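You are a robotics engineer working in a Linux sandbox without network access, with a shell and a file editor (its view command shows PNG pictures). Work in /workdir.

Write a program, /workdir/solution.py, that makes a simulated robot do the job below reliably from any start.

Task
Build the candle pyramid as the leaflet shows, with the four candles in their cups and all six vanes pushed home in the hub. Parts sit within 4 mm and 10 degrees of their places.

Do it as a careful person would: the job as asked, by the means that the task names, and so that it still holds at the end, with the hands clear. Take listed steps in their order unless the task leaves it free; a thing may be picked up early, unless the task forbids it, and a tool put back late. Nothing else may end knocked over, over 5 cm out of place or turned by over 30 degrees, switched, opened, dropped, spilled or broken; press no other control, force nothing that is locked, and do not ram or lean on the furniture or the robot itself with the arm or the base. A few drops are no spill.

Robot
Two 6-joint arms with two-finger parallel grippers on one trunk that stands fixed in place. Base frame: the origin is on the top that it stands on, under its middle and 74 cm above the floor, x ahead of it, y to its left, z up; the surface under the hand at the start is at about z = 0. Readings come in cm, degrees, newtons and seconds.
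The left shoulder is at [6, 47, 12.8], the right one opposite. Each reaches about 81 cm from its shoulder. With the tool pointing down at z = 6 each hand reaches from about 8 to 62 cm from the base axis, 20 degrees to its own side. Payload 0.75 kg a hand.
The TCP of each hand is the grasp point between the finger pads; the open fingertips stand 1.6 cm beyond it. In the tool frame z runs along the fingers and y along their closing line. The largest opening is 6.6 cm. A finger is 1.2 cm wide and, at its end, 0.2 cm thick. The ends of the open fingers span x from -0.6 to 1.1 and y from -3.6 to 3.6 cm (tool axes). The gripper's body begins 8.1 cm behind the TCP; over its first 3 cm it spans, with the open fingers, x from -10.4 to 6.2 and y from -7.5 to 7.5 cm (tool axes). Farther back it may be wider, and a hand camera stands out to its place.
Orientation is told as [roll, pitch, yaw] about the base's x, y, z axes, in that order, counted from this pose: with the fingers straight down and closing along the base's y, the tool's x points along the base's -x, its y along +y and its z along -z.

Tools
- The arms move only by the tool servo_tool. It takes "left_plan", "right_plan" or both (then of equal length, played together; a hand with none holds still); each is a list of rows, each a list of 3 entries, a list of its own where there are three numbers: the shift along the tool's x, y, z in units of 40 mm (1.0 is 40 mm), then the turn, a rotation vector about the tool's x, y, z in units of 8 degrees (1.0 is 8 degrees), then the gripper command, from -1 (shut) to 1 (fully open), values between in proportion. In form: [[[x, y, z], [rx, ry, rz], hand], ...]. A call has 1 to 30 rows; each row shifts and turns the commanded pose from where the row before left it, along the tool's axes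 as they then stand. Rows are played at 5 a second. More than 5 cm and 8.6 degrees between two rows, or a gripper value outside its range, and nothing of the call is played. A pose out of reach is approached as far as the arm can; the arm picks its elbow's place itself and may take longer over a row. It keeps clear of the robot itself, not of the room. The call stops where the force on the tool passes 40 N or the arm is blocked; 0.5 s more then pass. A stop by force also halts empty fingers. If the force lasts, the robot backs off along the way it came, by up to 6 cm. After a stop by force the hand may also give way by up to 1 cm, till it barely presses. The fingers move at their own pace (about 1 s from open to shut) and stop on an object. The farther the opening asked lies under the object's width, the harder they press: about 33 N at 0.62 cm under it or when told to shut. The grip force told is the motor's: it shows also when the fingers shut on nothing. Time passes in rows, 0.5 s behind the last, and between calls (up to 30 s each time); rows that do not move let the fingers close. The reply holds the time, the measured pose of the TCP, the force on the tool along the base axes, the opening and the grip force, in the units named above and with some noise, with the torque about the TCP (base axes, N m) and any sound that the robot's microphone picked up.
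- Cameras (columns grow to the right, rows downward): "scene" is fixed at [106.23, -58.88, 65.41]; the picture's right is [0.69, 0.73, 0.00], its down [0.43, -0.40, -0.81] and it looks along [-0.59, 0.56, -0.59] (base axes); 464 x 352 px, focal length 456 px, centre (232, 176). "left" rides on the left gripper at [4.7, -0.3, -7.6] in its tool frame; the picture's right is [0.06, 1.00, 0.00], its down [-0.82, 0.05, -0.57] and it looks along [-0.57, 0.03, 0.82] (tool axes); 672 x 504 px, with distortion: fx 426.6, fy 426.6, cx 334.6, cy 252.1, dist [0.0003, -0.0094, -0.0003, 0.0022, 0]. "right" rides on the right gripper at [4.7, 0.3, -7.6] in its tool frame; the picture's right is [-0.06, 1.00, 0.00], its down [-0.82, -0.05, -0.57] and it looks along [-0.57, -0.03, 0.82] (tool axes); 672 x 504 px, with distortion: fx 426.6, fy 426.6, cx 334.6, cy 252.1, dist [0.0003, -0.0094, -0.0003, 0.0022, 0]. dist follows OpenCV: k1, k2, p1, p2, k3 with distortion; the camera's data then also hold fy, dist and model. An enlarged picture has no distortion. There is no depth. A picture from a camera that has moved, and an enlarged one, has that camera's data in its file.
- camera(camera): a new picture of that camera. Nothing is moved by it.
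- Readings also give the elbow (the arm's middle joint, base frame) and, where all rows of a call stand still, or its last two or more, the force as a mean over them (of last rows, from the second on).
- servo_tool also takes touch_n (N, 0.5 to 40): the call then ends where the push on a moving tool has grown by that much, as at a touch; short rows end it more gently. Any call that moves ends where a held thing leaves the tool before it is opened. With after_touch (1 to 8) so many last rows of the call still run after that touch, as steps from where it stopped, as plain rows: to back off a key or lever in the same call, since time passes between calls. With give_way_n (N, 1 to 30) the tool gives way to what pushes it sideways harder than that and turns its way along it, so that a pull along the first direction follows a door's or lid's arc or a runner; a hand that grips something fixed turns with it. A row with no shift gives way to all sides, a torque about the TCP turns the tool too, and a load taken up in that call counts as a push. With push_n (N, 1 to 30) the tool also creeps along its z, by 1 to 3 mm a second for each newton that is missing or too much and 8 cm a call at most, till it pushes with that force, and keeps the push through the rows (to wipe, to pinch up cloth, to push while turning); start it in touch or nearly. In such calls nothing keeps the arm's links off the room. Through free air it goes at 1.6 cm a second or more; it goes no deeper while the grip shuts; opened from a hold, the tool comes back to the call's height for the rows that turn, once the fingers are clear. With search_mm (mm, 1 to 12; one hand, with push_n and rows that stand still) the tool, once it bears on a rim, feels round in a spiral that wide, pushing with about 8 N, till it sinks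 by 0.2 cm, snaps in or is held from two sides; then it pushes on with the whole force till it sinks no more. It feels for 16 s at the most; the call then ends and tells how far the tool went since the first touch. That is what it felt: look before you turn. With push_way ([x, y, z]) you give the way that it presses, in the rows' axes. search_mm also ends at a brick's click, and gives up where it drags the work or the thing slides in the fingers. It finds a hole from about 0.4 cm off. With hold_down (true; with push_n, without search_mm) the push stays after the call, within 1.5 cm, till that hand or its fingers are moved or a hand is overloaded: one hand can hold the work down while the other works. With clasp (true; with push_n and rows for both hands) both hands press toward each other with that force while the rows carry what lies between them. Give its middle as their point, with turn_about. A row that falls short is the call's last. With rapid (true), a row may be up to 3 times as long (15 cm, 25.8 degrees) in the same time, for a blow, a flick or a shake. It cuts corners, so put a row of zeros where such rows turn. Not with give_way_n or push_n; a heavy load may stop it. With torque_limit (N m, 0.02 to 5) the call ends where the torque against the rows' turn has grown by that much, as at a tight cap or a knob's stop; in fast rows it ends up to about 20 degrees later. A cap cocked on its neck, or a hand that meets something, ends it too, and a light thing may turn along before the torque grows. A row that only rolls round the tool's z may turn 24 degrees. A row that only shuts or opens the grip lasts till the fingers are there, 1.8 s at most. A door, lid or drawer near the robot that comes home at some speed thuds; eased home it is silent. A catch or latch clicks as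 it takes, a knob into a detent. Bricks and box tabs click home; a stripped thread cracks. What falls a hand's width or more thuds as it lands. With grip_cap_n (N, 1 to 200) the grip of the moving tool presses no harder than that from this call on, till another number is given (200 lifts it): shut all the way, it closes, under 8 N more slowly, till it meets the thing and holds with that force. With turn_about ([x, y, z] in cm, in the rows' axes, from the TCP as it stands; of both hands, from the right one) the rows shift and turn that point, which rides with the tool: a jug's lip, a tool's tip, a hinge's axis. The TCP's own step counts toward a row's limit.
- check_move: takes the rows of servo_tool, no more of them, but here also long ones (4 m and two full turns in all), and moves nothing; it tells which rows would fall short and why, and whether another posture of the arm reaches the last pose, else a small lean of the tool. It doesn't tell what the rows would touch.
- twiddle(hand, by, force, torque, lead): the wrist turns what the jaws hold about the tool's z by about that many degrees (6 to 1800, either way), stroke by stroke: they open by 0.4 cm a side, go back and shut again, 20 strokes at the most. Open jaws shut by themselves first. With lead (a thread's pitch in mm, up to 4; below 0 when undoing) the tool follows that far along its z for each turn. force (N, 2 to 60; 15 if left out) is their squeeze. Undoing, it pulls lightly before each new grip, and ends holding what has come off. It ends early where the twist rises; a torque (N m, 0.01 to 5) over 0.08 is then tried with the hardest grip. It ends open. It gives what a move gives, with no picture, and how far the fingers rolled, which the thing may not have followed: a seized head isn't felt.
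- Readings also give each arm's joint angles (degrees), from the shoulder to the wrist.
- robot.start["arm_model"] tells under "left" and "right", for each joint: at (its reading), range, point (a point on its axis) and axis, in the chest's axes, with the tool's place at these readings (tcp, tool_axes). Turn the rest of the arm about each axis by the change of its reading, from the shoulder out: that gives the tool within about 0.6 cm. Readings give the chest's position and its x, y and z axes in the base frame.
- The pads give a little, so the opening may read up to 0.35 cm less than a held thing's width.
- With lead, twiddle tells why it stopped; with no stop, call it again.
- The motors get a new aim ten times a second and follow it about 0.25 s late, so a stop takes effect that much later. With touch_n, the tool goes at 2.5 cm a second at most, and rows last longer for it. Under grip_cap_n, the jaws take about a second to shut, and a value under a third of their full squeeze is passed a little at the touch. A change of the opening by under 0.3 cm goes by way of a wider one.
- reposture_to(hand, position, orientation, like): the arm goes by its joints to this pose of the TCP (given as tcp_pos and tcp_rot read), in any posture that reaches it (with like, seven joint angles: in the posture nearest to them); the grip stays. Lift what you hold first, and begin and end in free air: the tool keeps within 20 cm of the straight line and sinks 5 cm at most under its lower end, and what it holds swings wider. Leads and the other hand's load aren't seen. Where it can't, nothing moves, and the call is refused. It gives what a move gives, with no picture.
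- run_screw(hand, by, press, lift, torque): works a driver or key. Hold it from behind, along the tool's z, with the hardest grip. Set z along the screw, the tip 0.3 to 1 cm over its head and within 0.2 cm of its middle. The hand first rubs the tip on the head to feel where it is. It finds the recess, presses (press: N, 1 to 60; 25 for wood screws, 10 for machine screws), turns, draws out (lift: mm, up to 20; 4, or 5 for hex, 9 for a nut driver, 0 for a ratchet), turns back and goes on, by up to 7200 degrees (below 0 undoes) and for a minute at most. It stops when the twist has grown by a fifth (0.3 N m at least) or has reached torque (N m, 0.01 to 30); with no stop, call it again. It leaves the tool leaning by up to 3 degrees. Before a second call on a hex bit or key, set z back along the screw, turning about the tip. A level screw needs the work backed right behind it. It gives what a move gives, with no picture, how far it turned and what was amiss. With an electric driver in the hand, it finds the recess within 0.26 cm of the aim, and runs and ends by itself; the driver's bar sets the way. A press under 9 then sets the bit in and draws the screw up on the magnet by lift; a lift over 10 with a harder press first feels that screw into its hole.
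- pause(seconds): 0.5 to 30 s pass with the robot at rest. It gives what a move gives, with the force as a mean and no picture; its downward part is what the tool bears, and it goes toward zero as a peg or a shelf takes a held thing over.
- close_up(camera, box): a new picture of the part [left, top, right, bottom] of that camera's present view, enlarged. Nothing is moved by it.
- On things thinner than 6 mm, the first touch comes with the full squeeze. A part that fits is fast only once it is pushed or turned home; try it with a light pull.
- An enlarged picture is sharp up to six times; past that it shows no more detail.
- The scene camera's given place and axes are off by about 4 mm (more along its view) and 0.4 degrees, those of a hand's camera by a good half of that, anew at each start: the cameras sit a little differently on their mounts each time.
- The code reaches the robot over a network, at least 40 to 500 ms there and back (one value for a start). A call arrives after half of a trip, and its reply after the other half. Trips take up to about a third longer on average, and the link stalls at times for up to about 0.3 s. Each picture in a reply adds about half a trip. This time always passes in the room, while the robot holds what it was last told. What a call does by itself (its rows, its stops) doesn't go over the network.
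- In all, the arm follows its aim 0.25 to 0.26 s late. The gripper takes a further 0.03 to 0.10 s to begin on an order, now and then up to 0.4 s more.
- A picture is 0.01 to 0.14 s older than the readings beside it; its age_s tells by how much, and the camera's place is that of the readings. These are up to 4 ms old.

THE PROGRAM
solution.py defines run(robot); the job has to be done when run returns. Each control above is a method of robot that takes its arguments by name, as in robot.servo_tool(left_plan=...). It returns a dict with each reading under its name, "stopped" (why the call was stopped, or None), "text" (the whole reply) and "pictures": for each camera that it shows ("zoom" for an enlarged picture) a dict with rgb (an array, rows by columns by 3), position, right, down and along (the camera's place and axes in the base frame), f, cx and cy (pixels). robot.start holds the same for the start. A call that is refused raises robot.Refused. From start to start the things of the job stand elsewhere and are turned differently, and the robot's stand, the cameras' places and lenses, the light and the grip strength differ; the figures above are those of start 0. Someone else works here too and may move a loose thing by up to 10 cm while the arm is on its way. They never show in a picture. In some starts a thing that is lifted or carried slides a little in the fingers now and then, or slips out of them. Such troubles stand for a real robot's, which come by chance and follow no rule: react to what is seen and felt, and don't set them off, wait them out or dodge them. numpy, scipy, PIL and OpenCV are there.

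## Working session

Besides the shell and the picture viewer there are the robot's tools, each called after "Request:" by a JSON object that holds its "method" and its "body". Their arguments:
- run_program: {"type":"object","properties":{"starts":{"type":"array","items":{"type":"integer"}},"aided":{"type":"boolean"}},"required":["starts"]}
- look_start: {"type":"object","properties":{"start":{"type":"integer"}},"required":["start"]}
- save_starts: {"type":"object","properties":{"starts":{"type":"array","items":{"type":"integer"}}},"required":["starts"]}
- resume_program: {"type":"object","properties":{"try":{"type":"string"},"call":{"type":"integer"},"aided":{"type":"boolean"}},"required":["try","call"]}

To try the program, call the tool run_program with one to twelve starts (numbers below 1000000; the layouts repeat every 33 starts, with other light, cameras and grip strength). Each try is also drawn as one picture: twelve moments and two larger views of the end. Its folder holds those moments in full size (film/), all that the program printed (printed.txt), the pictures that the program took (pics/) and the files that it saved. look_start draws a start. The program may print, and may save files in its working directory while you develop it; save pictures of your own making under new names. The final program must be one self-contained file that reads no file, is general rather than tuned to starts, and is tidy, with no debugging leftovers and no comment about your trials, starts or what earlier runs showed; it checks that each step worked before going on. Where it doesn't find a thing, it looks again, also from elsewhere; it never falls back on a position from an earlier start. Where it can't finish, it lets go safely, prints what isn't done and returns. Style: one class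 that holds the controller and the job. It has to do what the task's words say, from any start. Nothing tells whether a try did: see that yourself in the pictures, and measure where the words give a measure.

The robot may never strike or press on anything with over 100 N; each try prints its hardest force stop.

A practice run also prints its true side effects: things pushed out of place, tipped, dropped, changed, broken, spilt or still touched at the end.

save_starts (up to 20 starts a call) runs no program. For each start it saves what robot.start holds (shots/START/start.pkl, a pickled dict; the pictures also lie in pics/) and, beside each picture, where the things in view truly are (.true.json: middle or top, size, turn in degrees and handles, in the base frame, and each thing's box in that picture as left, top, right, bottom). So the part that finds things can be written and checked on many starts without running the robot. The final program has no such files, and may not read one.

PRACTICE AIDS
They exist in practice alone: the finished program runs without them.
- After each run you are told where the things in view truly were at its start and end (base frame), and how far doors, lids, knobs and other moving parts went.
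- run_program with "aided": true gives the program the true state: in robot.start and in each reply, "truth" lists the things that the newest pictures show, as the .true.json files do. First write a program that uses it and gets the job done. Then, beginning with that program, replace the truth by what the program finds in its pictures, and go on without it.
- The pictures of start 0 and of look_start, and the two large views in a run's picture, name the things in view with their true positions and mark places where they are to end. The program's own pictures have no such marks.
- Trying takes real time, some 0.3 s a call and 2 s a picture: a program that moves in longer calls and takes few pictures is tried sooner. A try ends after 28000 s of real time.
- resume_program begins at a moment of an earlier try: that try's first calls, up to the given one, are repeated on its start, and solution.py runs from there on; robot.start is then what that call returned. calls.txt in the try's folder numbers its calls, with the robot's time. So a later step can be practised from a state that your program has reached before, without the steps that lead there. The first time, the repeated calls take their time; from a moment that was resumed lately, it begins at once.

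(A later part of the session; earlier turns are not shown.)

```bash
cd /workdir; cat src/f_plan.py src/g_move.py src/h_find.py
```

```text
    # ------------------------------------------------------------ planning

    def postures(self, arm, T):
        """The joint readings at which the hand truly has this pose, or each of these."""
        return joint_angles(arm.shoulder, inverse(arm.base.local) @ T @ inverse(arm.hand.local)) - arm.offsets

    def hand_pose(self, arm, q):
        return arm.base.local @ tool_pose(arm.shoulder, q + arm.offsets) @ arm.hand.local

    def obstacles(self, without=(), extra=()):
        """The boxes round the table and all that is known, but for some bodies or arms."""
        return boxes([(TABLE_MODEL, self.place(self.board)), *self.solids(without), *extra])

    def spaces(self, arm, q, gap, bounds, farther=.6):
        """How far from the boxes the hand's points are in a posture. The links' space counts as the palm's, less
        what the elbow would sink if the arm had to stretch a little farther."""
        frames = [arm.base.local @ T for T in joint_frames(arm.shoulder, q + arm.offsets)]
        points, fingers = carry(frames[-1] @ arm.hand.local, hand_points(gap)), 2 * len(FINGER_POINTS)
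        spaces = np.r_[distances(bounds, points[:fingers], 3), distances(bounds, points[fingers:], 3.5)]
        links = distances(bounds, np.r_[carry(frames[1], UPPER_ARM_POINTS), carry(frames[3], FOREARM_POINTS)], 11)
        links[:len(UPPER_ARM_POINTS)] -= farther / 2 / np.tan(np.radians(max(q[2] - 11, 12) / 2))
        spaces[-1] = min(spaces[-1], links.min() - LINK_RADIUS)
        return spaces

    def clearance(self, arm, q, gap, bounds, load=None):
        """The least room to spare round an arm in a posture; load gives points of a thing in its hand."""
        room = (self.spaces(arm, q, gap, bounds) - HAND_ROOM).min()
        return room if load is None else min(room, distances(bounds, carry(self.hand_pose(arm, q), load), 3).min())

    def route(self, arm, goal):
        """A few postures that lead to the goal on straight lines in the joints, clear of everything and, away
        from both ends, above whatever may lie on the board. None if there are none."""
        bounds, gap = self.obstacles([arm, arm.held]), max(arm.gap, arm.opening)
        load = arm.held and carry(arm.held.local, outline_points(arm.held.model))
        lows = np.concatenate([hand_points(gap)[::7], load if arm.held else np.zeros((1, 3))])
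        hands = [self.hand_pose(arm, q) for q in (arm.q, goal)]
        ends = [carry(hand, lows) for hand in hands]
        rooms = [self.clearance(arm, q, gap, bounds, load) for q in (arm.q, goal)]

        def allowed(q, care):
            points = carry(self.hand_pose(arm, q), lows)
            aways = [norm((points - end)[:, :2], axis=1).max() for end in ends]
            height = min(9.5, *(end[:, 2].min() - .5 + .45 * care * max(away - 3, 0) for end, away in zip(ends, aways)))
            room = min(1.8 * care, *(min(r - .1, .7 * care * r) + .15 * care * away for r, away in zip(rooms, aways)))
            return points[:, 2].min() > height and self.clearance(arm, q, gap, bounds, load) > room

        def free(a, b, care):
            count = int(travel(b - a) / 2) + 1
            return all(allowed(a + (b - a) * k / count, care) for k in sorted(range(1, count + 1), key=lambda k: k % 5))

        seeds = [arm.q, goal, (arm.q + goal) / 2]
        raised = [shift(z=up) @ hand @ shift(z=-back) for hand in hands for up, back in ((5, 0), (11, 0), (3, 6))]
        nodes = seeds[:2] + [np.clip(q + lift, JOINT_LOW, JOINT_HIGH) for q in seeds for lift in LIFTS]
        nodes += [q for q in self.postures(arm, np.array(raised)) if np.isfinite(strain(q))]
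        for care in (1, 1, .7, .45):
            queue, paths = [(0., 0., 0, 0)], {}
            while queue:
                _, length, node, before = heapq.heappop(queue)
                if node in paths or (node and not free(nodes[before], nodes[node], care)):
                    continue
                paths[node] = paths.get(before, []) + [nodes[node]]
                if node == 1:
                    return paths[1][1:]
                for k, q in enumerate(nodes):
                    longer = length + travel(q - nodes[node]) + 6
                    heapq.heappush(queue, (longer + travel(goal - q), longer, k, node))
            LOG('route is hard', arm.name, care, np.array(rooms), len(paths))
            strays = self.random.normal((0, -12, 10, 0, 5, 0), (10, 12, 15, 15, 15, 20), (6, 3, 6))
            nodes += list(np.clip(seeds + strays, JOINT_LOW, JOINT_HIGH).reshape(-1, 6))
        return None

    def station(self, body, parent, places, ways, costs=0., without=(), extra=(), skews=(0,)):
        """Where a part may be taken or left: its possible poses in a parent's axes, with their costs and the
        ways (base frame) along which it leaves or arrives. Fingers that come at a skew turn it as they shut."""
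        places, skews = np.repeat(places, len(skews), 0), np.tile(skews, len(places))
        poses = self.place(parent) @ places
        return Record(body=body, places=places, poses=poses, seats=None, options={},
                      skews=skews, skewed=np.array([spin(EZ, skew) for skew in skews]) @ poses,
                      ways=np.broadcast_to(ways, (len(places), 3)), costs=np.zeros(len(places)) + costs,
                      bounds=self.obstacles([body, *self.arms, *without], extra))

    def roughly_clear(self, hands, bounds):
        """Which of many hand poses are worth a closer check."""
        clear = np.ones(len(hands), bool)
        for *middle, radius in HAND_BALLS[::-1]:
            points = hands[clear, :3, :3] @ middle + hands[clear, :3, 3]
            clear[clear] = distances(bounds, points, radius + .1) > radius if len(points) else False
        return clear

    def options(self, arm, station, grips):
        """The costs of having the hand at each grip of a part at each pose of a station, room aside."""
        if (arm, id(grips)) not in station.options:
            costs = np.full((len(station.poses), len(grips.poses)), np.inf, np.float32)
            for ks, gs in np.array_split(np.indices(costs.shape).reshape(2, -1), costs.size // 40000 + 1, 1):
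                hands = hand_for(station, ks, grips, gs)
                wrists = hands[:, :3] @ (0, 0, -HAND_LENGTH, 1)
                keep = (norm(wrists - arm.shoulder, axis=1) < 62) & (wrists[:, 2] > 4)
                keep &= ~grips.hooks[gs] | (station.poses[ks, 2, 2] > .7)
                keep[keep] = np.isfinite(strain(self.postures(arm, hands[keep])))
                keep[keep] = self.roughly_clear(hands[keep], station.bounds)
                ks, gs, hands = ks[keep], gs[keep], hands[keep]
                stops = hands, hands @ shift(z=-BACK_OFF), hands.copy()
                stops[2][:, :3, 3] += station.ways[ks]
                postures = np.array([self.postures(arm, T) for T in stops])
                strains, smooth = strain(postures), np.abs(postures - postures[0]).max((0, 2), initial=0) < 65
                failed = sum(norm((hands - T) * (2, 2, 2, 1), axis=(1, 2)) < 1.2 for T in station.body.shunned)
                costs[ks, gs] = np.where(smooth, (strains.max(0) + strains[0]) / 2 + 1.5 * failed, np.inf) + station.costs[ks]
            station.options[arm, id(grips)] = Record(costs=costs, checked=set(), grips=grips)
        return station.options[arm, id(grips)]

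    def cramp(self, arm, station, k, grips, grip):
        """The cost of what little room a hand has that comes to a part at one pose of a station and goes its way."""
        hand, gap = hand_for(station, k, grips, grip), opening_for(station, k, grips, grip)
        own, way, ease = boxes([(station.body.model, station.poses[k])]), station.ways[k], np.inf
        for back in (0, 1.2, 2.6, BACK_OFF):
            T = hand @ shift(z=-back)
            if not grips.hooks[grip]:
                ease = min(ease, 2 * (distances(own, carry(T, hand_points(gap)), 2) / HAND_ROOM).min())
            if ease < grips.least:
                return np.inf
            ease = min(ease, (self.spaces(arm, self.postures(arm, T), gap, station.bounds) / HAND_ROOM).min())
        for part in np.linspace(1, 0, int(norm(way) / 2) + 2, endpoint=False):
            if ease < grips.least:
                return np.inf
            q = self.postures(arm, shift(*way * part) @ hand)
            ease = min(ease, (self.spaces(arm, q, grips.widths[grip], station.bounds) / HAND_ROOM).min())
        if station.skews[k]:
            points = carry(hand @ inverse(grips.poses[grip]), outline_points(station.body.model))
            points[:, 2] = np.maximum(points[:, 2], BOARD_TOP + .6)
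            ease = min(ease, distances(station.bounds, points).min() * 8)
        return 4 * max(1 - ease / 4.5, 0) ** 2 if ease >= grips.least else np.inf

    def easiest(self, arm, station, grips, grip, limit):
        """The cheapest of a station's poses for a grip, with its cost; the room is checked only as far as needed."""
        options = self.options(arm, station, grips)
        costs = options.costs[:, grip]
        while True:
            k = costs.argmin()
            if costs[k] >= limit or (k, grip) in options.checked:
                return k, float(costs[k])
            costs[k] += self.cramp(arm, station, k, grips, grip)
            options.checked.add((k, grip))

    def plan_carry(self, start, goal, limit):
        """The best way for one hand to bring a part from one station to another, if one costs less than limit."""
        grips, plan = start.body.kind.grips, None
        for arm in self.arms:
            takes = self.options(arm, start, grips).costs.min(0) + grips.costs
            if takes.min() >= limit:
                continue
            puts = self.options(arm, goal, grips).costs.min(0) + np.where(grips.seats | (not goal.seats), 0, np.inf)
            for grip in np.argsort(takes + puts):
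                if takes[grip] + puts[grip] >= limit:
                    break
                i, take = self.easiest(arm, start, grips, grip, limit - puts[grip] - grips.costs[grip])
                take += grips.costs[grip]
                if take + puts[grip] < limit:
                    k, put = self.easiest(arm, goal, grips, grip, limit - take)
                    if take + put < limit:
                        limit = take + put
                        plan = Record(arm=arm, start=start, first=i, goal=goal, last=k, grip=grip, cost=limit)
        return plan

    def rests(self, body, extra=(), as_it_lies=False):
        """Stations on the board where a part can be put down for the time being, those for both hands first.

        It is to lie as such parts usually do, or also as it does now. The yoke may be left to fall flat."""
        sort, board, found, given = body.kind, self.place(self.board), [], []
        bounds = boxes([(other.model, self.relative(other, self.board)) for other in self.parts + [self.stand]
                        if other.known and other is not body])
        turns = [turn(EZ, yaw) @ sort.rests[0] for yaw in range(0, sort.period if sort is VANE else min(sort.period, 180), 30)]
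        if as_it_lies and (body.local @ sort.alike)[:, 2, :3].dot(sort.rests[0][2]).max() < .9:
            turns += [turn(EZ, yaw) @ body.local[:3, :3] for yaw in range(0, 360, 30)]
        for way, R in enumerate(turns):
            outline = carry(lying(sort.model, R), outline_points(sort.model))
            for x, y in product(np.arange(-14, 13, 1.5), np.arange(-16, 37, 1.5)):
                points = outline + (x, y, 0)
                room = distances(bounds, points).min()
                if room > .8 and (np.abs(points[:, :2] - (0, 11)) < (15.5, 28)).all():
                    far = max(norm(carry(board, (x, y, 0)) - arm.shoulder) for arm in self.arms)
                    found.append((max(far - 66, 0) + 1.5 * (5 - room) + 4 * max(1.8 - room, 0), way, x, y))
        leans = (0, 50, -50) if sort is YOKE else (0,)
        for _, way, x, y in sorted(found):
            if all(way != other or norm((x - a, y - b)) > 2.5 for other, a, b in given):
                given.append((way, x, y))
                places = [shift(x, y) @ lying(sort.model, turns[way] @ turn(EX, lean)) @ sort.alike for lean in leans]
                costs = np.repeat(np.abs(leans) / 8, len(sort.alike))
                yield self.station(body, self.board, np.concatenate(places), (0, 0, 3), costs, extra=extra)

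    def plan_relay(self, start, rests, goals, limit):
        """The move that brings a part to a rest with a better grip for some goal, if both moves cost less than limit."""
        plan = None
        for count, rest in enumerate(rests):
            if limit < 1.5 or count > np.interp(limit, (3, 5, 10, 22, 25), (4, 25, 120, 160, 500)):
                break
            first = self.plan_carry(start, rest, limit)
            for goal in goals if first else ():
                second = self.plan_carry(rest, goal, limit - first.cost)
                if second:
                    plan, plan.then, limit = first, second, first.cost + second.cost - .3
        return plan

    def plan_detour(self, body, goal, extra=()):
        """The first of up to three moves that bring a part to a goal from wherever and however it lies."""
        start = self.source(body, skews=SKEWS)
        onward = (rest for rest in islice(self.rests(body, extra), 200) if self.plan_carry(rest, goal, 10.))
        return self.plan_relay(start, self.rests(body, extra, True), [goal, *islice(onward, 10)], 25.)

    # ------------------------------------------------------------ moving

    def rows(self, arm, aims):
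        """The servo's rows that take an arm's command through these postures."""
        rows = []
        for q in aims:
            whole = offset(*tool_pose(arm.shoulder, np.array([arm.aim, q])))
            count = int(max(norm(whole[:3]) / 4.2, np.degrees(norm(whole[3:])) / 7.5)) + 1
            poses = tool_pose(arm.shoulder, np.linspace(arm.aim, q, count + 1))
            for step in map(offset, poses, poses[1:]):
                rows.append([(step[:3] / 4).tolist(), (np.degrees(step[3:]) / 8).tolist(), 2 * arm.opening / WIDEST - 1])
            arm.aim = q
        return rows

    def play(self, arm, aims, **options):
        """Commands an arm through some postures, and notices if it is stopped or loses what it holds."""
        if arm.adrift:
            self.anchor(arm)
        rows = self.rows(arm, aims)
        for first in range(0, len(rows), 30):
            arm.adrift = True
            stopped = self.read(self.robot.servo_tool(**{arm.name + '_plan': rows[first:first + 30]}, **options))['stopped']
            arm.adrift = bool(stopped)
            self.feel_loads()
            if stopped:
                raise Trouble(f'a move was stopped: {stopped}')

    def feel_loads(self):
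        for arm in self.arms:
            if arm.held and arm.gap < .35:
                body, arm.held, arm.opening, arm.adrift = arm.held, None, arm.release, True
                self.lose(body)
                for _ in range(2):
                    self.read(self.robot.servo_tool(**{arm.name + '_plan': [[[0] * 3, [0] * 3, 2 * arm.opening / WIDEST - 1]]}))
                raise Trouble(f'the {body.name} slipped out of the fingers')

    def neutral(self, arm):
        """The command under which an arm stays where it is without pushing."""
        return arm.q - lag(arm.q, 0) - arm.bias

    def anchor(self, arm):
        """Sends an arm to where it is, so that its command is known exactly again."""
        arm.aim, arm.adrift = self.neutral(arm), False
        T = tool_pose(arm.shoulder, arm.aim)
        self.read(self.robot.reposture_to(hand=arm.name, position=T[:3, 3].tolist(), orientation=told_turn(T),
                                          like=self.reply[arm.name + '_joint angles']))

    def follow(self, arm, postures, learning=.15):
        """Takes the joints through some postures; each is commanded ahead by its sag and its friction. A share of
        what is missed at the end goes into later commands."""
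        aims, reached, way = [], arm.q, np.zeros(6)
        for q in postures:
            moves = np.abs(q - reached) > .06
            way, reached = np.where(moves, np.sign(q - reached), way), np.where(moves, q, reached)
            aims.append(q - lag(q, way) - arm.bias)
        self.play(arm, aims)
        arm.bias += learning * np.clip(arm.q - reached, -1, 1)

    def go(self, arm, goal, insist=True):
        """Takes an arm to a posture by a clear way; if need be, the other arm is parked first."""
        path = self.route(arm, goal) if np.isfinite(goal).all() else None
        if path is None and insist and not self.other(arm).held:
            self.park(self.other(arm), insist=False)
            return self.go(arm, goal, insist=False)
        if path is None:
            raise Trouble(f'the {arm.name} arm finds no clear way')
        postures = []
        for a, b in zip([arm.q] + path, path):
            steps = np.linspace(0, 1, int(travel(b - a) / 2.7) + 4)[1:, None]
            postures += list(a + (b - a) * (steps - .12 * np.sin(2 * np.pi * steps)))
        self.follow(arm, postures)

    def trace(self, arm, poses, learning=.15):
        """Takes the hand through some poses that lie near each other."""
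        postures = self.postures(arm, np.array(poses))
        if not ((np.abs(np.diff(postures, axis=0, prepend=[arm.q])) < 25).all()
                and (postures > JOINT_LOW - 9).all() and (postures < JOINT_HIGH + 4).all()):
            raise Trouble(f'the {arm.name} arm cannot go straight there')
        stand = boxes([(self.stand.model, self.place(self.stand))])
        now, then = (self.spaces(arm, q, arm.gap, stand, 0).min() for q in (arm.q, postures[-1]))
        if then < min(now, 0):
            raise Trouble(f"the {arm.name} arm would touch the leaflet's stand")
        self.follow(arm, postures, learning)

    def slide(self, arm, T, step=.8, learning=.15):
        """Takes the hand to a pose on a straight line."""
        start = self.place(arm.hand)
        whole = offset(start, T)
        parts = np.linspace(0, 1, int(max(norm(whole[:3]), 12 * norm(whole[3:])) / step) + 2)[1:]
        self.trace(arm, [start @ nudge(whole * part) for part in parts], learning)

    def home_in(self, arm, T, back, points, across, within, tries=3):
        """Takes the hand to a pose, again and again from a little way back, till some of its points are no
        farther off than within; across weighs the directions."""
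        for count in range(tries):
            if count:
                self.slide(arm, shift(*back) @ T, learning=0)
            self.slide(arm, T, .4, learning=.5 / (1 + count / 2))
            misses = (carry(self.place(arm.hand), points) - carry(T, points)) @ across
            LOG('  home_in', misses[0])
            if norm(misses, axis=1).max() < within:
                break

    def set_fingers(self, arm, opening, force=200):
        if arm.adrift:
            self.anchor(arm)
        arm.opening = opening
        self.play(arm, [arm.aim], grip_cap_n=force)

    def park(self, arm, insist=True):
        goal = self.postures(arm, pose(aim(-20 * arm.side, 80), (28, 36 * arm.side, 30)))
        if travel(goal - arm.q) > 4:
            self.go(arm, goal, insist)

    def reach(self, arm, poses):
        """Takes the hand to the first of some poses that it is going to work at, with the other arm out of the way."""
        other, postures = self.other(arm), self.postures(arm, np.array(poses))
        bounds = boxes(self.arm_solids(other))
        if np.isfinite(postures).all() and min(self.spaces(arm, q, WIDEST, bounds).min() for q in postures) < 3:
            self.park(other)
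        self.go(arm, postures[0])

    def viewpoints(self, arm, spots, subjects, doubt=np.eye(3), way=EZ):
        """Postures in which an arm's camera shows some spots, the best first: those with a free view that leaves
        the least of a doubt about their place across a way."""
        middle, eye = spots.mean(0), arm.camera.local[:3, 3]
        spots = np.concatenate([spots + 1.2 * side for side in (*np.eye(3), *-np.eye(3))])
        hands = np.array([pose(aim(azimuth, slope + 17), middle - aim(azimuth, slope)[:, 2] * distance) @ shift(*-eye)
                          for azimuth in range(-135, 136, 15) for slope in (10, 22, 35, 50) for distance in (27, 34, 42)])
        postures = self.postures(arm, hands)
        solids, bounds = self.solids([arm, *subjects]), self.obstacles([arm])
        across, rated = np.eye(3) - np.outer(way, way), []
        for q, hand, cost in zip(postures, hands, strain(postures)):
            if cost < 3 and hand[2, 3] > 12:
                place = carry(hand, eye)
                ray = unit(middle - place)
                shown = 1 - hidden(spots - place, gather_slices([(model, shift(*-place) @ T) for model, T in solids])).mean()
                left = np.linalg.inv(np.linalg.inv(doubt) + shown ** 2 * (np.eye(3) - .99 * np.outer(ray, ray)) / .025 ** 2)
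                rated.append((np.sqrt(np.trace(across @ left)) * 50 + 3 * (1 - shown) + cost / 3 + travel(q - arm.q) / 80, q))
        for _, q in sorted(rated, key=lambda pair: pair[0]):
            if self.spaces(arm, q, WIDEST, bounds).min() >= 3:
                yield q

    def observe(self, arm, tried, *wanted):
        """Takes an arm to the best of its viewpoints that it has not tried yet. False if there is none."""
        fresh = (q for q in self.viewpoints(arm, *wanted) if all(travel(q - old) > 10 for old in tried))
        for q in islice(fresh, 4):
            tried.append(q)
            if travel(q - arm.q) < 4:
                return True
            if self.route(arm, q):
                self.go(arm, q, insist=False)
                return True
        return False

    # ------------------------------------------------------------ making sure of things

    def middle(self, body):
        return carry(self.place(body), body.model.middle)

    def rotor(self):
        return [body for body in self.of_kind(VANE) if body.seat]

    def pinned(self, body):
        """Whether a part of the frame is kept in its seat by a later one."""
        return bool(body.seat) and any(sort is body.kind and self.of_kind(later)[0].seat for sort, later in PINS)

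    def unseat(self, body):
        if body.seat:
            body.seat.part = None
        body.stuck_in, body.seat = body.seat, None
        self.attach(body, self.board)

    def lose(self, body):
        """Gives up a part's place; the camera that put it there has to be surer to put it there again."""
        LOG('LOST', body.name, self.middle(body))
        for vane in self.rotor() if body is self.hub else ():
            self.lose(vane)
        self.unseat(body)
        self.refuted.append((body.kind, body.finder, carry(body.local, body.model.middle)))
        body.known, body.stuck_in = False, None

    def check(self, body, views=1, seen=None):
        """Looks at a part from one side after another, till it is seen more often than missed. False if it is not there."""
        seen, tried = list(seen or self.look(self.scene, [body])), []
        for arm in sorted(self.arms, key=lambda arm: norm(self.middle(body) - arm.shoulder)) * 2:
            unsure = -3 < seen.count(True) - seen.count(False) < views
            if unsure and not arm.held and self.observe(arm, tried, self.middle(body)[None], [body]):
                seen += self.look(arm.camera, [body])
        return seen.count(True) >= seen.count(False)

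    def find_rotor(self, camera):
        """Follows the hub round; as its sockets look alike, the vanes tell which of them is which."""
        hub = self.hub
        self.loosen(hub, self.slack(hub) + spread(0, (0, 0, 10)))
        view = self.picture(camera, self.middle(hub) + [(x, y, z) for x, y, z in product((-10, 10), (-10, 10), (-3, 3))])
        if self.track(view, camera, hub):
            def score(T):
                hub.local = T
                fits = [self.try_fit(view, camera, vane, slack=self.slack(vane) / 2) for vane in self.rotor()]
                return sum(max(fit.score - .6, 0) for fit in fits if fit)

            turns = hub.local @ spins(60)
            scores = [score(turns[0]) + .1]
            if scores[0] < .2 * len(self.rotor()) + .05:
                scores += [score(T) for T in turns[1:]]
            hub.local = turns[np.argmax(scores)]
            LOG('rotor', np.array(scores), heading(self.place(hub)[:3, 0]))
            for vane in self.rotor():
                self.track(view, camera, vane)

    def search_all(self, view, camera, region):
        """Looks for all missing parts: where the board holds them ready, in the next seats, and lying about."""
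        for sort in KINDS:
            seats = [seat for seat in self.open_seats() if seat.kind is sort]
            for T in STORES.get(sort.name, []) + [inverse(self.place(self.board)) @ self.home(seat) for seat in seats]:
                for body in self.missing(sort)[:1]:
                    self.adopt(view, camera, sort, [self.try_place(view, camera, body, T, False)], .72)
        for thorough in (False, True):
            for sort in KINDS:
                self.search(view, camera, sort, region, thorough)

    def find_missing(self, scene=True):
        """Searches with the scene camera, and then with the hands' cameras from one place after another."""
        foot, tried = self.foot.local, []
        if scene and not all(body.known for body in self.parts):
            for arm in self.arms:
                self.park(arm)
            self.search_all(self.panorama(), self.scene, WORK_PLACE)
        for (x, y), arm in product(((0, 6), (0, 28), (12, 12), (-14, 14), (8, 38)), self.arms):
            spot = np.array([(x, y * arm.side, 2.)])
            wanted = not all(body.known for body in self.parts)
            if wanted and not arm.held and self.observe(arm, tried, carry(self.place(self.board), spot), []):
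                view = self.picture(arm.camera)
                for body in self.parts:
                    if body.known and norm(self.relative(body, self.board)[:3, 3] - spot) < 22:
                        self.track(view, arm.camera, body)
                self.search_all(view, arm.camera, spot + list(product((-17, 17), (-17, 17), (-2, 6))))
        if self.seats and foot[:3, 0] @ self.foot.local[:3, 0] < 0:
            self.foot.local = self.foot.local @ spin(EZ, 180)

    def census(self):
        """Checks on every part, and finds those that are no longer where they were."""
        for arm in self.arms:
            self.park(arm)
        if self.hub.seat:
            self.find_rotor(self.scene)
        view, doubtful = self.panorama(), []
        for body in self.parts:
            if body.known and body.parent.name != 'hand':
                self.stir(body, .15)
                doubtful += [body] * (self.track(view, self.scene, body) is False or body.failures >= 1)
        for body in sorted(reversed(doubtful), key=lambda body: body is not self.foot):
            self.stir(body, min(body.failures, 2))
            if body.known and not self.pinned(body) and not self.check(body, views=1 + (body.failures >= 1)):
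                self.lose(body)
                if body is self.foot:
                    self.find_missing()
        self.find_missing()

    def misfit(self, body, seat):
        """How far a part is from sitting well in a seat; up to 1 is well. Of the hub and what is pinned only the
        height counts, and the hub tells it for the shaft that it hides."""
        if self.pinned(body) or (body.seat and body is self.hub):
            body = self.hub if body.kind is SHAFT else body
            return abs(self.middle(body)[2] - carry(self.home(body.seat), body.model.middle)[2]) / .36
        poses = inverse(self.home(seat)) @ self.place(body) @ body.kind.alike
        return min(max(norm(carry(T, seat.tips) - seat.tips, axis=1).max() / .36, angle_between(T[:3, 2], EZ) / 9)
                   for T in poses)

    def review(self, bodies):
        """Checks that seated parts sit well. One that does not is to be seated anew, unless it carries others."""
        bodies = [body for body in bodies if not (body.kind is SHAFT and self.hub.seat)]
        for body in bodies:
            self.loosen(body, self.slack(body) / 4)
        looks = [self.look(camera, bodies) for camera in (self.scene, self.left.camera, self.right.camera)]
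        for body, seen in zip(bodies, zip(*looks)):
            if not body.seat or self.pinned(body) or (True in seen and self.misfit(body, body.seat) < 1):
                continue
            LOG('review', body.name, seen, self.misfit(body, body.seat))
            if body.kind in (HUB, VANE):
                self.find_rotor(self.scene)
            self.loosen(body, self.slack(body))
            if not self.check(body, views=3):
                self.lose(body)
                raise Trouble(f'the {body.name} has left its seat')
            if self.misfit(body, body.seat) > 1 and not (body is self.hub and self.rotor()):
                self.unseat(body)
                raise Trouble(f'the {body.name} does not sit well')
```

```bash
cd /workdir; cat src/i_hand.py
```

```text
    # ------------------------------------------------------------ handling a part

    def grasp(self, plan, force):
        """Shuts the fingers on a part as planned. False if it has been moved, so that a new plan is needed."""
        arm, body = plan.arm, plan.start.body
        grips, planned = body.kind.grips, self.place(body)
        tool = plan.tool = inverse(planned) @ hand_for(plan.start, plan.first, grips, plan.grip)
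        arm.opening = arm.release = opening_for(plan.start, plan.first, grips, plan.grip)
        self.reach(arm, [planned @ tool @ shift(z=-back) for back in (BACK_OFF, 0)])
        self.loosen(body, self.slack(body) / 3)
        seen = [self.look(camera, [body])[0] for camera in (arm.camera, self.scene)]
        if seen.count(True) <= seen.count(False) and not self.check(body, seen=seen):
            self.lose(body)
            raise Trouble(f'the {body.name} is not where it was')
        hand = self.place(body) @ tool
        moved = offset(planned @ tool, hand)
        LOG('moved', moved[:3], np.degrees(moved[3:]))
        if norm(moved[:3]) > 1 or norm(moved[3:]) > .17:
            return False
        if seen.count(True) <= seen.count(False):
            self.reach(arm, [hand @ shift(z=-back) for back in (BACK_OFF, 0)])
            self.look(arm.camera, [body])
            hand = self.place(body) @ tool
        back, tips = -.7 * hand[:3, 2], [(.4, 0, 1.7)]
        self.home_in(arm, hand @ shift(z=-3), back, tips, np.eye(3), .3, tries=2)
        self.home_in(arm, hand, back, tips, np.eye(3), .2, tries=4)
        if abs(plan.start.skews[plan.first]) > 20:
            self.set_fingers(arm, 0, 6)
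        self.set_fingers(arm, 0, force)
        LOG('gripped', body.name, arm.gap, grips.widths[plan.grip], self.reply[arm.name + '_finger_force'], plan.start.skews[plan.first])
        if not -.4 < arm.gap - grips.widths[plan.grip] < .3:
            body.shunned, body.finder = body.shunned + [hand], None
            self.open_hand(arm)
            raise Trouble(f'the fingers did not get a good hold of the {body.name}')
        return True

    def take(self, plan):
        """Picks a part up as planned. False if it has been moved."""
        arm, body = plan.arm, plan.start.body
        if not self.grasp(plan, GRIP_FORCE.get(body.name, 200)):
            return False
        held = body.kind.grips.poses[plan.grip]
        expected, axes = self.place(body) @ plan.tool @ inverse(held), twists(held)
        local = inverse(self.place(arm.hand)) @ expected
        self.unseat(body)
        self.put(body, arm.hand, shift(y=-(local @ held)[1, 3]) @ local, axes @ spread((.15, .03, .15), (2, 4, 2)) @ axes.T)
        arm.held, arm.source, arm.tries, body.stuck_in = body, expected, 0, None
        arm.hooked = body.kind.grips.hooks[plan.grip]
        gripping = self.place(arm.hand)
        self.slide(arm, shift(*plan.start.ways[plan.first]) @ gripping)
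        seen = self.look(arm.camera, [body])
        if not seen[0] and not self.check(body, seen=seen + self.look(self.scene, [body])):
            self.slide(arm, gripping, learning=0)
            self.let_go(arm, self.board)
            raise Trouble(f'the {body.name} does not lie in the fingers as it should')
        return True

    def open_hand(self, arm):
        """Opens the fingers and draws them back; the hand leans a little where the arm is too short for that."""
        self.set_fingers(arm, arm.release)
        ends = self.place(arm.hand) @ shift(z=-BACK_OFF) @ [spin(EY, lean) for lean in (0, 4, -4, 8, -8)]
        self.slide(arm, ends[np.argmax(self.postures(arm, ends)[:, 2] > JOINT_LOW[2] - 4)])

    def let_go(self, arm, parent):
        """Leaves the held part to a parent, and draws the hand back."""
        body, arm.held = arm.held, None
        self.attach(body, parent)
        self.loosen(body, spread(.12, 2.5))
        self.open_hand(arm)

    def best_place(self, arm, station):
        """Which of a station's poses suits the part as it lies in the hand; None if none does."""
        grips = grip_table([[(inverse(arm.held.local), (0, 0, 0, 1), arm.gap, arm.release, 0, arm.hooked)]])
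        grips.least = 0
        k, cost = self.easiest(arm, station, grips, 0, 30)
        return k if cost < 30 else None

    def put_down(self, arm, stations=()):
        """Puts the held part down at the first of these stations that suits, or else at any free place."""
        body = arm.held
        source = self.station(body, None, arm.source[None], (0, 0, 3))
        choices = ((station, self.best_place(arm, station)) for station in chain(stations, islice(self.rests(body), 200), [source]))
        T = next((station.poses[k] for station, k in choices if k is not None), arm.source)
        self.reach(arm, [shift(z=height) @ T @ inverse(body.local) for height in (3, 0)])
        self.loosen(body, self.slack(body) / 3)
        self.loosen(self.board, spread((0, 0, .03), 0))
        for camera in (arm.camera, self.scene):
            self.look(camera, [body])
        self.home_in(arm, shift(z=.6) @ T @ inverse(body.local), EZ / 2, [(0, 0, 0)], np.eye(3), .3, tries=2)
        self.slide(arm, shift(z=-.25) @ T @ inverse(body.local), .3, learning=0)
        self.let_go(arm, self.board)
        body.finder = None
        if True not in [self.look(camera, [body])[0] for camera in (arm.camera, self.scene)] and not self.check(body):
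            self.lose(body)
            self.find_missing()

    def home(self, seat):
        """Where a seat's part belongs, going by the parts that carry it."""
        T = self.place(seat.parent) @ seat.local
        bearers = seat.stages[0][1]
        if seat.kind not in (YOKE, SHAFT, HUB) or not all(body.seat for body in bearers):
            return T
        if seat.kind is YOKE:
            ends = [(0, 0, TENON), (0, 0, POST_LENGTH - TENON)]
            a, b = (max(carry(self.place(post), ends), key=lambda end: end[2]) for post in bearers)
            return pose(tilt(T[:3, 0], (a - b) * np.sign((a - b) @ T[:3, 0])) @ T[:3, :3], (a + b) / 2)
        bearing = carry(self.place(self.foot), (0, 0, 1.6))
        return pose(tilt(T[:3, 2], self.middle(bearers[0]) - bearing), bearing) @ shift(*-bearing) @ T

    def way_out(self, seat):
        return self.home(seat)[:3, :3] @ seat.way

    def hand_at(self, arm, seat, height):
        """The hand's pose that has the held part this far short of its seat."""
        return self.home(seat) @ shift(*seat.way * height) @ inverse(arm.held.local)

    def shortfall(self, body, seat):
        """How far a part is short of its seat, and how far off the way to it."""
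        misses = carry(inverse(self.home(seat)) @ self.place(body), seat.tips) - seat.tips
        heights = misses @ seat.way
        return heights.max(), norm(misses - np.outer(heights, seat.way), axis=1).max()

    def watch(self, arm, seat, stage, within, first=False):
        """Looks at a held part and what it is to enter, from more and more sides, till it is known to about within
        how they stand to each other. The other hand's camera helps; at first it has to come and look."""
        body, helper, (height, bearers) = arm.held, self.other(arm), stage
        spots, way = carry(self.home(seat), seat.tips + height * seat.way), self.way_out(seat)
        shown = [body] + [bearer for bearer in bearers if bearer.kind is YOKE]
        points = np.concatenate([carry(self.place(member), member.model.corners) for member in shown] + [spots + 2.5, spots - 2.5])
        bodies, tried = [*bearers, body], [] if first else [helper.q]

        def look(*cameras):
            for camera in cameras:
                self.look(camera, bodies, points)
            rates = [self.spot_rates(body, bearer, self.middle(bearer) if bearer.kind is YOKE else
                                     min(spots, key=lambda spot: norm(spot - self.middle(bearer)))) for bearer in bearers]
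            return max((rate @ self.doubt @ rate.T for rate in rates), key=np.trace)

        for member in bodies:
            self.stir(member, .1 if member is self.foot else .25)
        doubt = look(arm.camera, self.scene, *[helper.camera] * (not first))
        for count in range(4):
            LOG('  doubt', np.sqrt(np.diag(doubt)))
            along = way @ doubt @ way
            if tried and max(np.trace(doubt) - along, 2 * along) < (within * (1 + count / 3)) ** 2:
                return
            if self.observe(helper, tried, spots, bodies, doubt, way):
                before, doubt = doubt, look(helper.camera)
                if np.trace(doubt) > 1.5 * np.trace(before):
                    doubt = look(arm.camera, self.scene)
        LOG('  doubt!', np.sqrt(np.diag(doubt)))
        if np.trace(doubt) > .4 ** 2:
            raise Trouble(f'the {body.name} cannot be seen well enough at its seat')

    def enter(self, arm, seat, stage):
        """Aims the held part at an opening and tries it lightly, again and again till it is seen to have gone in."""
        body, height = arm.held, stage[0]
        for count in range(8):
            way, tips = self.way_out(seat), carry(body.local, seat.tips)
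            self.slide(arm, self.hand_at(arm, seat, height + .9))
            if count % 2 == 0 and (count or stage is not seat.stages[0]) or (count and seat.kind is VANE):
                self.watch(arm, seat, stage, .05 if count else .065)
            self.home_in(arm, self.hand_at(arm, seat, height + .35), way / 2, tips, np.eye(3) - np.outer(way, way), .13, 4)
            self.slide(arm, self.hand_at(arm, seat, height - .6), .3, learning=0)
            LOG('peck', body.name, height, np.array(self.shortfall(body, seat)), self.reply[arm.name + '_contact_force'])
            if self.shortfall(body, seat)[0] < height - .25:
                self.watch(arm, seat, stage, .16)
                LOG('seen', np.array(self.shortfall(body, seat)))
                short, aside = self.shortfall(body, seat)
                if short < height - .25 and aside < .35:
                    return
        raise Trouble(f'the {body.name} does not go in')

    def insert(self, arm, seat):
        """Brings the held part into a seat, pushes it home, and lets go once it is seen to be there."""
        body, clear = arm.held, seat.stages[0][0] + 1.5
        self.reach(arm, [self.hand_at(arm, seat, clear), self.hand_at(arm, seat, 0)])
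        self.watch(arm, seat, seat.stages[0], .06, first=True)
        outside = self.place(arm.hand)
        try:
            for stage in seat.stages:
                self.enter(arm, seat, stage)
            for count in range(4):
                if count:
                    self.slide(arm, self.hand_at(arm, seat, self.shortfall(body, seat)[0] + .3), .3, learning=0)
                self.slide(arm, self.hand_at(arm, seat, -.3), .3, learning=0)
                self.watch(arm, seat, seat.stages[-1], .16)
                LOG('in', np.array(self.shortfall(body, seat)), self.reply[arm.name + '_contact_force'])
                if self.shortfall(body, seat)[0] < .22:
                    break
            else:
                raise Trouble(f'the {body.name} does not go home')
        except Trouble:
            self.slide(arm, outside) if arm.held else self.open_hand(arm)
            raise
        seat.part, body.seat = body, seat
        self.let_go(arm, seat.parent)

    def turn_rotor(self, angle):
        """Turns the hub by one of its vanes, whose blade lies loosely between the open fingers."""
        centre, gap, lead = self.middle(self.hub), 4.4, 7 * np.sign(angle)
        turns = np.r_[np.linspace(0, angle + lead, int(abs(angle) / 4) + 4), angle + lead / 2, angle]
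        around, choices = self.obstacles([*self.arms, self.hub, *self.rotor()]), []
        for vane, arm, pitch, share in product(self.rotor(), self.arms, (35, 50, 65, 80), (1, .5)):
            tip = carry(self.place(vane), (5.9 - 1 / np.tan(np.radians(pitch)), 0, 0)) - 1.3 * EZ - centre
            poses = [pose(aim(heading(-tip) + angle / 2 + share * (a - angle / 2), pitch), centre + turn(EZ, a) @ tip)
                     @ shift(-.37, 0, -1.72) for a in turns]
            poses = [poses[0] @ shift(z=-BACK_OFF), *poses, poses[-1] @ shift(z=-BACK_OFF)]
            postures = self.postures(arm, np.array(poses))
            if np.abs(np.diff(postures, axis=0)).max() < 20:
                choices.append((strain(postures).max() + travel(postures[0] - arm.q) / 60 - share, arm, poses, postures))
        for cost, arm, poses, postures in sorted(choices, key=lambda choice: choice[0]):
            rooms = chain((self.clearance(arm, q, gap, self.obstacles(self.arms)) for q in postures[1:2]),
                          (self.clearance(arm, q, gap, around) - 1 for q in postures[::2]))
            if cost < 12 and all(room > .15 for room in rooms):
                LOG('turn', angle, arm.name, cost)
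                arm.opening = gap
                self.reach(arm, poses[::2])
                self.home_in(arm, poses[0] @ shift(z=1), -poses[0][:3, 2], [(0, 0, 1.7)], np.eye(3), .35, tries=2)
                self.slide(arm, poses[1])
                self.hub.local = self.hub.local @ spin(EZ, angle)
                self.trace(arm, poses[2:-1])
                self.slide(arm, poses[-1])
                return self.find_rotor(self.scene)
        raise Trouble('no hand gets at a vane to turn the hub')

    def lean(self):
        """How the hub's middle stands beside the foot's axis, in the foot's axes."""
        return carry(self.relative(self.hub, self.foot), self.hub.model.middle)[:2]

    def drag(self, body, local, force):
        """Grips a body where it stands, and draws it to a pose nearby in its parent's axes. False if it does not."""
        way = self.place(body.parent)[:3, :3] @ (local - body.local)[:3, 3]
        station = self.station(body, body, body.kind.alike, way)
        plan = self.plan_carry(station, station, 25.)
        if not plan or not self.grasp(plan, force):
            return False
        hand, body.local = self.relative(plan.arm.hand, body), local
        self.slide(plan.arm, self.place(body) @ hand, .3)
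        self.open_hand(plan.arm)
        return True

    def straighten(self):
        """Draws the loose frame upright by the hub, which stays down on the shaft; a little farther for its play."""
        self.straightened += 1
        self.find_rotor(self.scene)
        self.drag(self.hub, shift(*-.15 * unit(self.lean()), HUB_HEIGHT) @ spin(EZ, heading(self.hub.local[:3, 0])), 8)
        for body in self.parts:
            self.loosen(body, self.slack(body) * (4 if body.kind in (POST, YOKE, SHAFT) else .5))
        self.review(self.seated())
```

```bash
cd /workdir; cat src/j_job.py src/z_run.py; cat final.sh build.sh
```

```text
    # ------------------------------------------------------------ the job

    def start_up(self):
        """Finds the parts, and learns from the hands' cameras how far off the arms' readings are."""
        for arm in self.arms:
            self.park(arm)
        self.survey()
        for arm, near in product(self.arms, (False, True)):
            if near:
                self.observe(arm, [], self.middle(self.foot if self.foot.known else self.board)[None], [self.foot])
            view = self.picture(arm.camera)
            self.track(view, arm.camera, arm.hand)
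            known = [body for body in self.parts if body.known]
            result = known and self.try_fit(view, arm.camera, self.board, known)
            LOG('group', result and (round(result.score, 2), round(norm(result.z), 1)))
            if result and result.score > .45:
                self.take_fit(result)
                for body in known:
                    self.track(view, arm.camera, body)
        self.find_missing(scene=False)
        if not self.foot.known:
            raise Trouble('the foot is not to be found')
        self.plan_seats()

    def seat(self, sort, local, stages, turns=np.eye(4)[None], tips=((0, 0, 0),), parent=None):
        """A place for a part. Its stages tell how far short of it the part meets each opening, and whose that is."""
        return Record(kind=sort, parent=parent or self.foot, local=local, stages=stages, turns=turns, part=None,
                      tips=np.array(tips, float), way=EX if sort is VANE else EZ)

    def plan_seats(self):
        """The seats in the leaflet's order."""
        foot, hub, posts = [self.foot], [self.hub], self.of_kind(POST)
        turntable, yoke = self.of_kind(TURNTABLE), self.of_kind(YOKE)

        def far_first(places):
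            return sorted(places, key=lambda T: -norm(carry(self.place(self.foot), T[:3, 3]) - self.right.shoulder))

        self.seats = [
            self.seat(TURNTABLE, shift(z=1.6), [(1, foot)], spins(10)),
            *[self.seat(POST, T, [(TENON, foot)], spins(10)) for T in far_first([shift(x, 0, 1.72) for x in (-POST_X, POST_X)])],
            self.seat(YOKE, shift(z=14.1), [(TENON, posts)], spins(180), [(-POST_X, 0, 0), (POST_X, 0, 0)]),
            self.seat(SHAFT, shift(z=1.6), [(13.7, yoke), (4.4, turntable)], spins(10)),
            *[self.seat(CANDLE, T, [(1.3, foot)], spins(6)) for T in far_first([shift(x, y, 1.7) for x, y in CUPS])],
            self.seat(HUB, shift(z=HUB_HEIGHT), [(HUB_BORE, yoke)], spins(10)),
            *[self.seat(VANE, T, [(TENON, hub)], tips=[(-TENON, 0, 0)], parent=self.hub) for T in SOCKETS]]

    def open_seats(self):
        """The seat that is next; of the vanes' seats, any may be."""
        seats = [seat for seat in self.seats if not seat.part]
        return seats if seats and seats[0].kind is VANE else seats[:1]

    def seated(self):
        return [seat.part for seat in self.seats if seat.part]

    def loose(self, sort):
        return [body for body in self.of_kind(sort) if body.known and not body.seat]

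    def source(self, body, extra=(), skews=(0,)):
        """The station at which a part lies now; one that is in a seat has to leave it the way it came."""
        seat = body.seat or body.stuck_in
        if seat:
            way = self.way_out(seat) * (seat.stages[0][0] + 1.5)
            return self.station(body, body, body.kind.alike, way, without=[seat.parent], extra=extra)
        self.settle(body)
        station = self.station(body, body, body.kind.alike, (0, 0, 3), extra=extra, skews=SKEWS if body.kind is YOKE else skews)
        station.costs = np.abs(station.skews) / (8 if self.ground_under(carry(body.local, body.model.middle)) else 4)
        return station

    def goal(self, body, seats, without=(), extra=()):
        """The station of some seats. A part had best be turned as the leaflet draws it, the hub as suits the vanes."""
        choices = [(seat, T) for seat in seats for T in seat.turns]
        homes = {seat: self.home(seat) @ shift(.3 * (seat.kind is VANE)) for seat in seats}
        poses = np.array([homes[seat] @ T for seat, T in choices])
        yaws, costs = np.array([heading(T[:3, 0]) for T in poses]), 0.
        if body.kind in (TURNTABLE, POST):
            off = np.abs(wrap(yaws - heading(self.place(self.foot)[:3, 0]), 90 if body.kind is POST else 180))
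            costs = np.minimum(off, 15) / (5 if body.kind is POST else 10)
        elif body.kind is HUB and self.wished is not None:
            costs = np.abs(wrap(yaws - self.wished, 60)) / 8
        ways = [homes[seat][:3, :3] @ seat.way * (seat.stages[0][0] + 1.5) for seat, _ in choices]
        station = self.station(body, None, poses, ways, costs, without, extra)
        station.seats = choices
        return station

    def plan_direct(self, bodies, seats, limit, **options):
        """The best move that brings one of some parts straight to one of some seats."""
        best = None
        for body in sorted(bodies, key=lambda body: (body.failures, abs(self.middle(body)[1]))):
            plan = self.plan_carry(self.source(body), self.goal(body, seats, **options), limit - 1.5 * body.failures)
            if plan:
                best, limit = plan, plan.cost + 1.5 * body.failures - .5
        return best

    def plan_swap(self, bodies, seat):
        """The next move by way of another seat of the kind, which serves as a rest that both hands get at."""
        for other in self.seats:
            if other.kind is seat.kind is not VANE and other is not seat:
                guests = [other.part] if other.part else []
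                first = self.plan_direct(bodies, [other], 14., without=guests)
                if first and self.plan_carry(first.goal, self.goal(first.start.body, [seat], guests), 14.):
                    return self.plan_direct(guests, [seat], 20.) if guests else first

    def plan_move(self, bodies, seats, **options):
        """The best move toward some seats: straight there, or to a place where a part can be gripped better."""
        plan = self.plan_direct(bodies, seats, 14., **options)
        body = plan.start.body if plan else min(bodies, key=lambda body: body.failures)
        limit = plan.cost + 1.5 * body.failures - DETOUR * (1 + body.relays) if plan else 22.
        goal = self.goal(body, seats, **options)
        plan = (self.plan_relay(self.source(body), self.rests(body), [goal], limit) or plan
                or self.plan_swap(bodies, seats[0]) or self.plan_detour(body, goal))
        if not plan:
            body.failures, self.prepared = body.failures + 1, [sort for sort in self.prepared if sort is not FOOT]
            raise Trouble(f'no hand can bring the {body.name} to its seat')
        LOG('plan', plan.start.body.name, plan.arm.name, plan.cost, 'direct' if plan.goal.seats else 'relay')
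        return plan

    def plan_vane(self):
        """The best move of a vane if the hub could be turned at will; notes the heading that its socket should have."""
        seats = [self.seat(VANE, shift(z=HUB_HEIGHT) @ T @ SOCKETS[0], [(TENON, [])]) for T in spins(10)]
        plan = self.plan_move(self.loose(VANE), seats, without=[self.hub, *self.rotor()])
        last = plan if plan.goal.seats else plan.then
        self.wished = heading(last.goal.poses[last.last][:3, 0])
        return plan

    def frame_costs(self, sort, local):
        """The cost of getting at the open seats of a kind once the earlier parts stand, if the foot had this pose."""
        body = min(self.of_kind(sort), key=lambda body: bool(body.seat))
        seats = [seat for seat in self.seats if seat.kind is sort and not seat.part]
        lying_now, self.foot.local = self.foot.local, local
        goals = [self.goal(body, [seat], extra=self.earlier(sort)) for seat in seats]
        self.foot.local = lying_now
        places = [shift(x, y) @ lying(sort.model, turn(EZ, yaw)) @ T
                  for x, y, yaw in product((-10, 0), (-20, 0, 20), range(0, 180, 30)) for T in sort.alike[:2]]
        anywhere = self.station(body, self.board, np.array(places), (0, 0, 3), without=self.parts)
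        plans = [self.plan_carry(anywhere if sort is YOKE else goal, goal, 20.) for goal in goals]
        return max((plan.cost if plan else 20. for plan in plans), default=0.)

    def set_foot(self):
        """Turns the foot a little if the frame would bar the way to a cup, and draws it a little nearer if the
        hands would not get the yoke onto the posts."""
        foot, T = self.foot, self.foot.local
        if self.frame_costs(CANDLE, T) > 7:
            T = min((T @ spin(EZ, angle) for angle in (-8, 8, -14, 14, -20, 20)),
                    key=lambda T: max(self.frame_costs(CANDLE, T), 4) + angle_between(T[:3, 0], foot.local[:3, 0]) / 5)
        others = self.obstacles([foot, self.board, *self.seated(), *self.arms])
        rim = carry(self.place(self.board) @ T, outline_points(FOOT.model))
        nearer = [T] + [shift(-way) @ T for way in (1.5, 3, 4.5) if distances(others, rim - way * EX).min() > .5]
        T = next((T for T in nearer if self.frame_costs(YOKE, T) < 2.2), nearer[-1])
        if T is not foot.local and foot.relays < 3:
            LOG('foot turn', offset(foot.local, T))
            foot.relays += 1
            if not self.drag(foot, T, 200):
                return
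            self.loosen(foot, self.slack(foot))
            self.check(foot, views=2)
        self.prepared.append(FOOT)

    def earlier(self, sort):
        """The models and poses of the parts that are seated before those of a kind."""
        return [(seat.kind.model, self.home(seat)) for seat in takewhile(lambda seat: seat.kind is not sort, self.seats)]

    def prepare(self, sort):
        """Brings a part within easy reach, if the growing pyramid would bar the way to it."""
        earlier = self.earlier(sort)
        for body in self.loose(sort):
            goal = self.goal(body, [self.seats[len(earlier)]], extra=earlier)
            late = self.plan_carry(self.source(body, earlier), goal, 14.)
            limit = late.cost - DETOUR * (1 + body.relays) if late else 22.
            plan = self.plan_relay(self.source(body), self.rests(body, earlier), [goal], limit)
            plan = plan if plan or late else self.plan_detour(body, goal, earlier)
            LOG('prepare', sort.name, late and late.cost, plan and (plan.arm.name, round(plan.cost, 1), plan.then.arm.name, round(plan.then.cost, 1)))
            if plan and body.relays < 3 and body.failures < 4:
                return self.carry_out(plan)
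        self.prepared.append(sort)

    def carry_out(self, plan):
        """Makes a planned move. False if the part turns out to lie elsewhere."""
        arm, body = plan.arm, plan.start.body
        body.failures += 1
        if not self.take(plan):
            body.failures -= .7
            return False
        if plan.goal.seats:
            self.place_held(arm, plan.goal)
        else:
            self.put_down(arm, [plan.goal])
            body.relays += 1
        body.failures, body.shunned = 0, []
        return True

    def place_held(self, arm, goal):
        """Seats the part in a hand and checks it; puts it down if this grip has not served."""
        body, k = arm.held, self.best_place(arm, goal)
        arm.tries += 1
        if k is None or arm.tries > 2:
            return self.put_down(arm)
        seat, turned = goal.seats[k]
        seat.local = seat.local @ turned
        self.insert(arm, seat)
        last = all(other.part for other in self.seats if other.kind is seat.kind)
        self.review(self.seated() if last else [member for member in seat.stages[0][1] if member.seat] + [body])

    def advance(self):
        """Does the next thing that the job needs."""
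        seats = self.open_seats()
        sort, bodies = seats[0].kind, self.loose(seats[0].kind)
        for arm in self.arms:
            if arm.held:
                return self.place_held(arm, self.goal(arm.held, seats)) if arm.held.kind is sort else self.put_down(arm)
        if not bodies or not self.foot.known:
            raise Trouble(f'the {sort.name if self.foot.known else FOOT.name} is not to be found')
        for body, seat in product(bodies, seats):
            if self.misfit(body, seat) < 1 and not body.stuck_in:
                seat.part, body.seat = body, seat
                return self.attach(body, seat.parent)
        for early in (FOOT, YOKE, HUB):
            if early not in self.prepared:
                return self.set_foot() if early is FOOT else self.prepare(early)
        if sort is HUB and self.loose(VANE):
            self.plan_vane()
        return self.next_vane(bodies, seats) if sort is VANE else self.carry_out(self.plan_move(bodies, seats))

    def next_vane(self, bodies, seats):
        """Moves a vane, or first brings an empty socket to where a hand gets at it."""
        plan = self.plan_vane()
        if plan.goal.seats:
            plan = self.plan_direct(bodies, seats, plan.cost + 1.5 * plan.start.body.failures + 2.5)
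        angle = min((wrap(self.wished - heading(self.home(seat)[:3, 0])) for seat in seats), key=abs)
        if not plan and abs(angle) > 6:
            return self.turn_rotor(float(np.clip(angle, -70, 70))) if self.rotor() else self.unseat(self.hub)
        if norm(self.lean()) > (1.2 if plan else .4) and not self.straightened:
            return self.straighten()
        return self.carry_out(plan or self.plan_move(bodies, seats))

    def build(self):
        """Works till every seat is filled, or till nothing has come of many tries."""
        most, setbacks, steps, troubled = 0, 0, 0, False
        while setbacks < 8 and steps < 16:
            steps += 1
            try:
                if not self.seats:
                    self.start_up()
                elif troubled:
                    self.census()
                elif self.open_seats():
                    self.advance()
                elif norm(self.lean()) > .3 and self.straightened < 3:
                    self.straighten()
                else:
                    return
                troubled = False
            except (Trouble, self.robot.Refused) as trouble:
                LOG('TROUBLE', trouble)
                setbacks, troubled, self.last_trouble = setbacks + 1, True, trouble
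            filled = len(self.seated())
            if filled > most:
                most, setbacks, steps, self.straightened = filled, 0, 0, 0
            LOG_STEP(self)

    def finish(self):
        """Frees the hands, takes them clear and tells what is not done."""
        for arm, action in product(self.arms, (self.put_down, self.park)):
            try:
                if arm.held or action == self.park:
                    action(arm)
            except (Trouble, self.robot.Refused) as trouble:
                print(f'The {arm.name} hand is not clear: {trouble}.')
        undone = [seat.kind.name for seat in self.seats if not seat.part or self.misfit(seat.part, seat) > 1.1]
        undone += ['setting the frame upright'] * (bool(self.hub.seat) and norm(self.lean()) > .5)
        if undone or not self.seats:
            print(f'Not done: {", ".join(undone) or "everything"}. Last trouble: {self.last_trouble}.')
        else:
            print('The pyramid is built.')


def run(robot):
    builder = PyramidBuilder(robot)
    try:
        builder.build()
    finally:
        builder.finish()
#!/bin/bash
# final.sh : the tidy build, into $1 (default solution.py)
cd /workdir; out=${1:-solution.py}
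cat src/[a-y]_*.py src/z_run.py | grep -v 'LOG(\|LOG_STEP(' > $out; python3 -m py_compile $out && python3 exp/lint.py $out
#!/bin/bash
# build.sh RUNFILE : dev build
cd /workdir; (echo "import os; os.environ['OPENBLAS_NUM_THREADS']='1'"; cat src/[a-y]_*.py exp/dev.py $1) > solution.py; python3 -m py_compile solution.py && echo built
```

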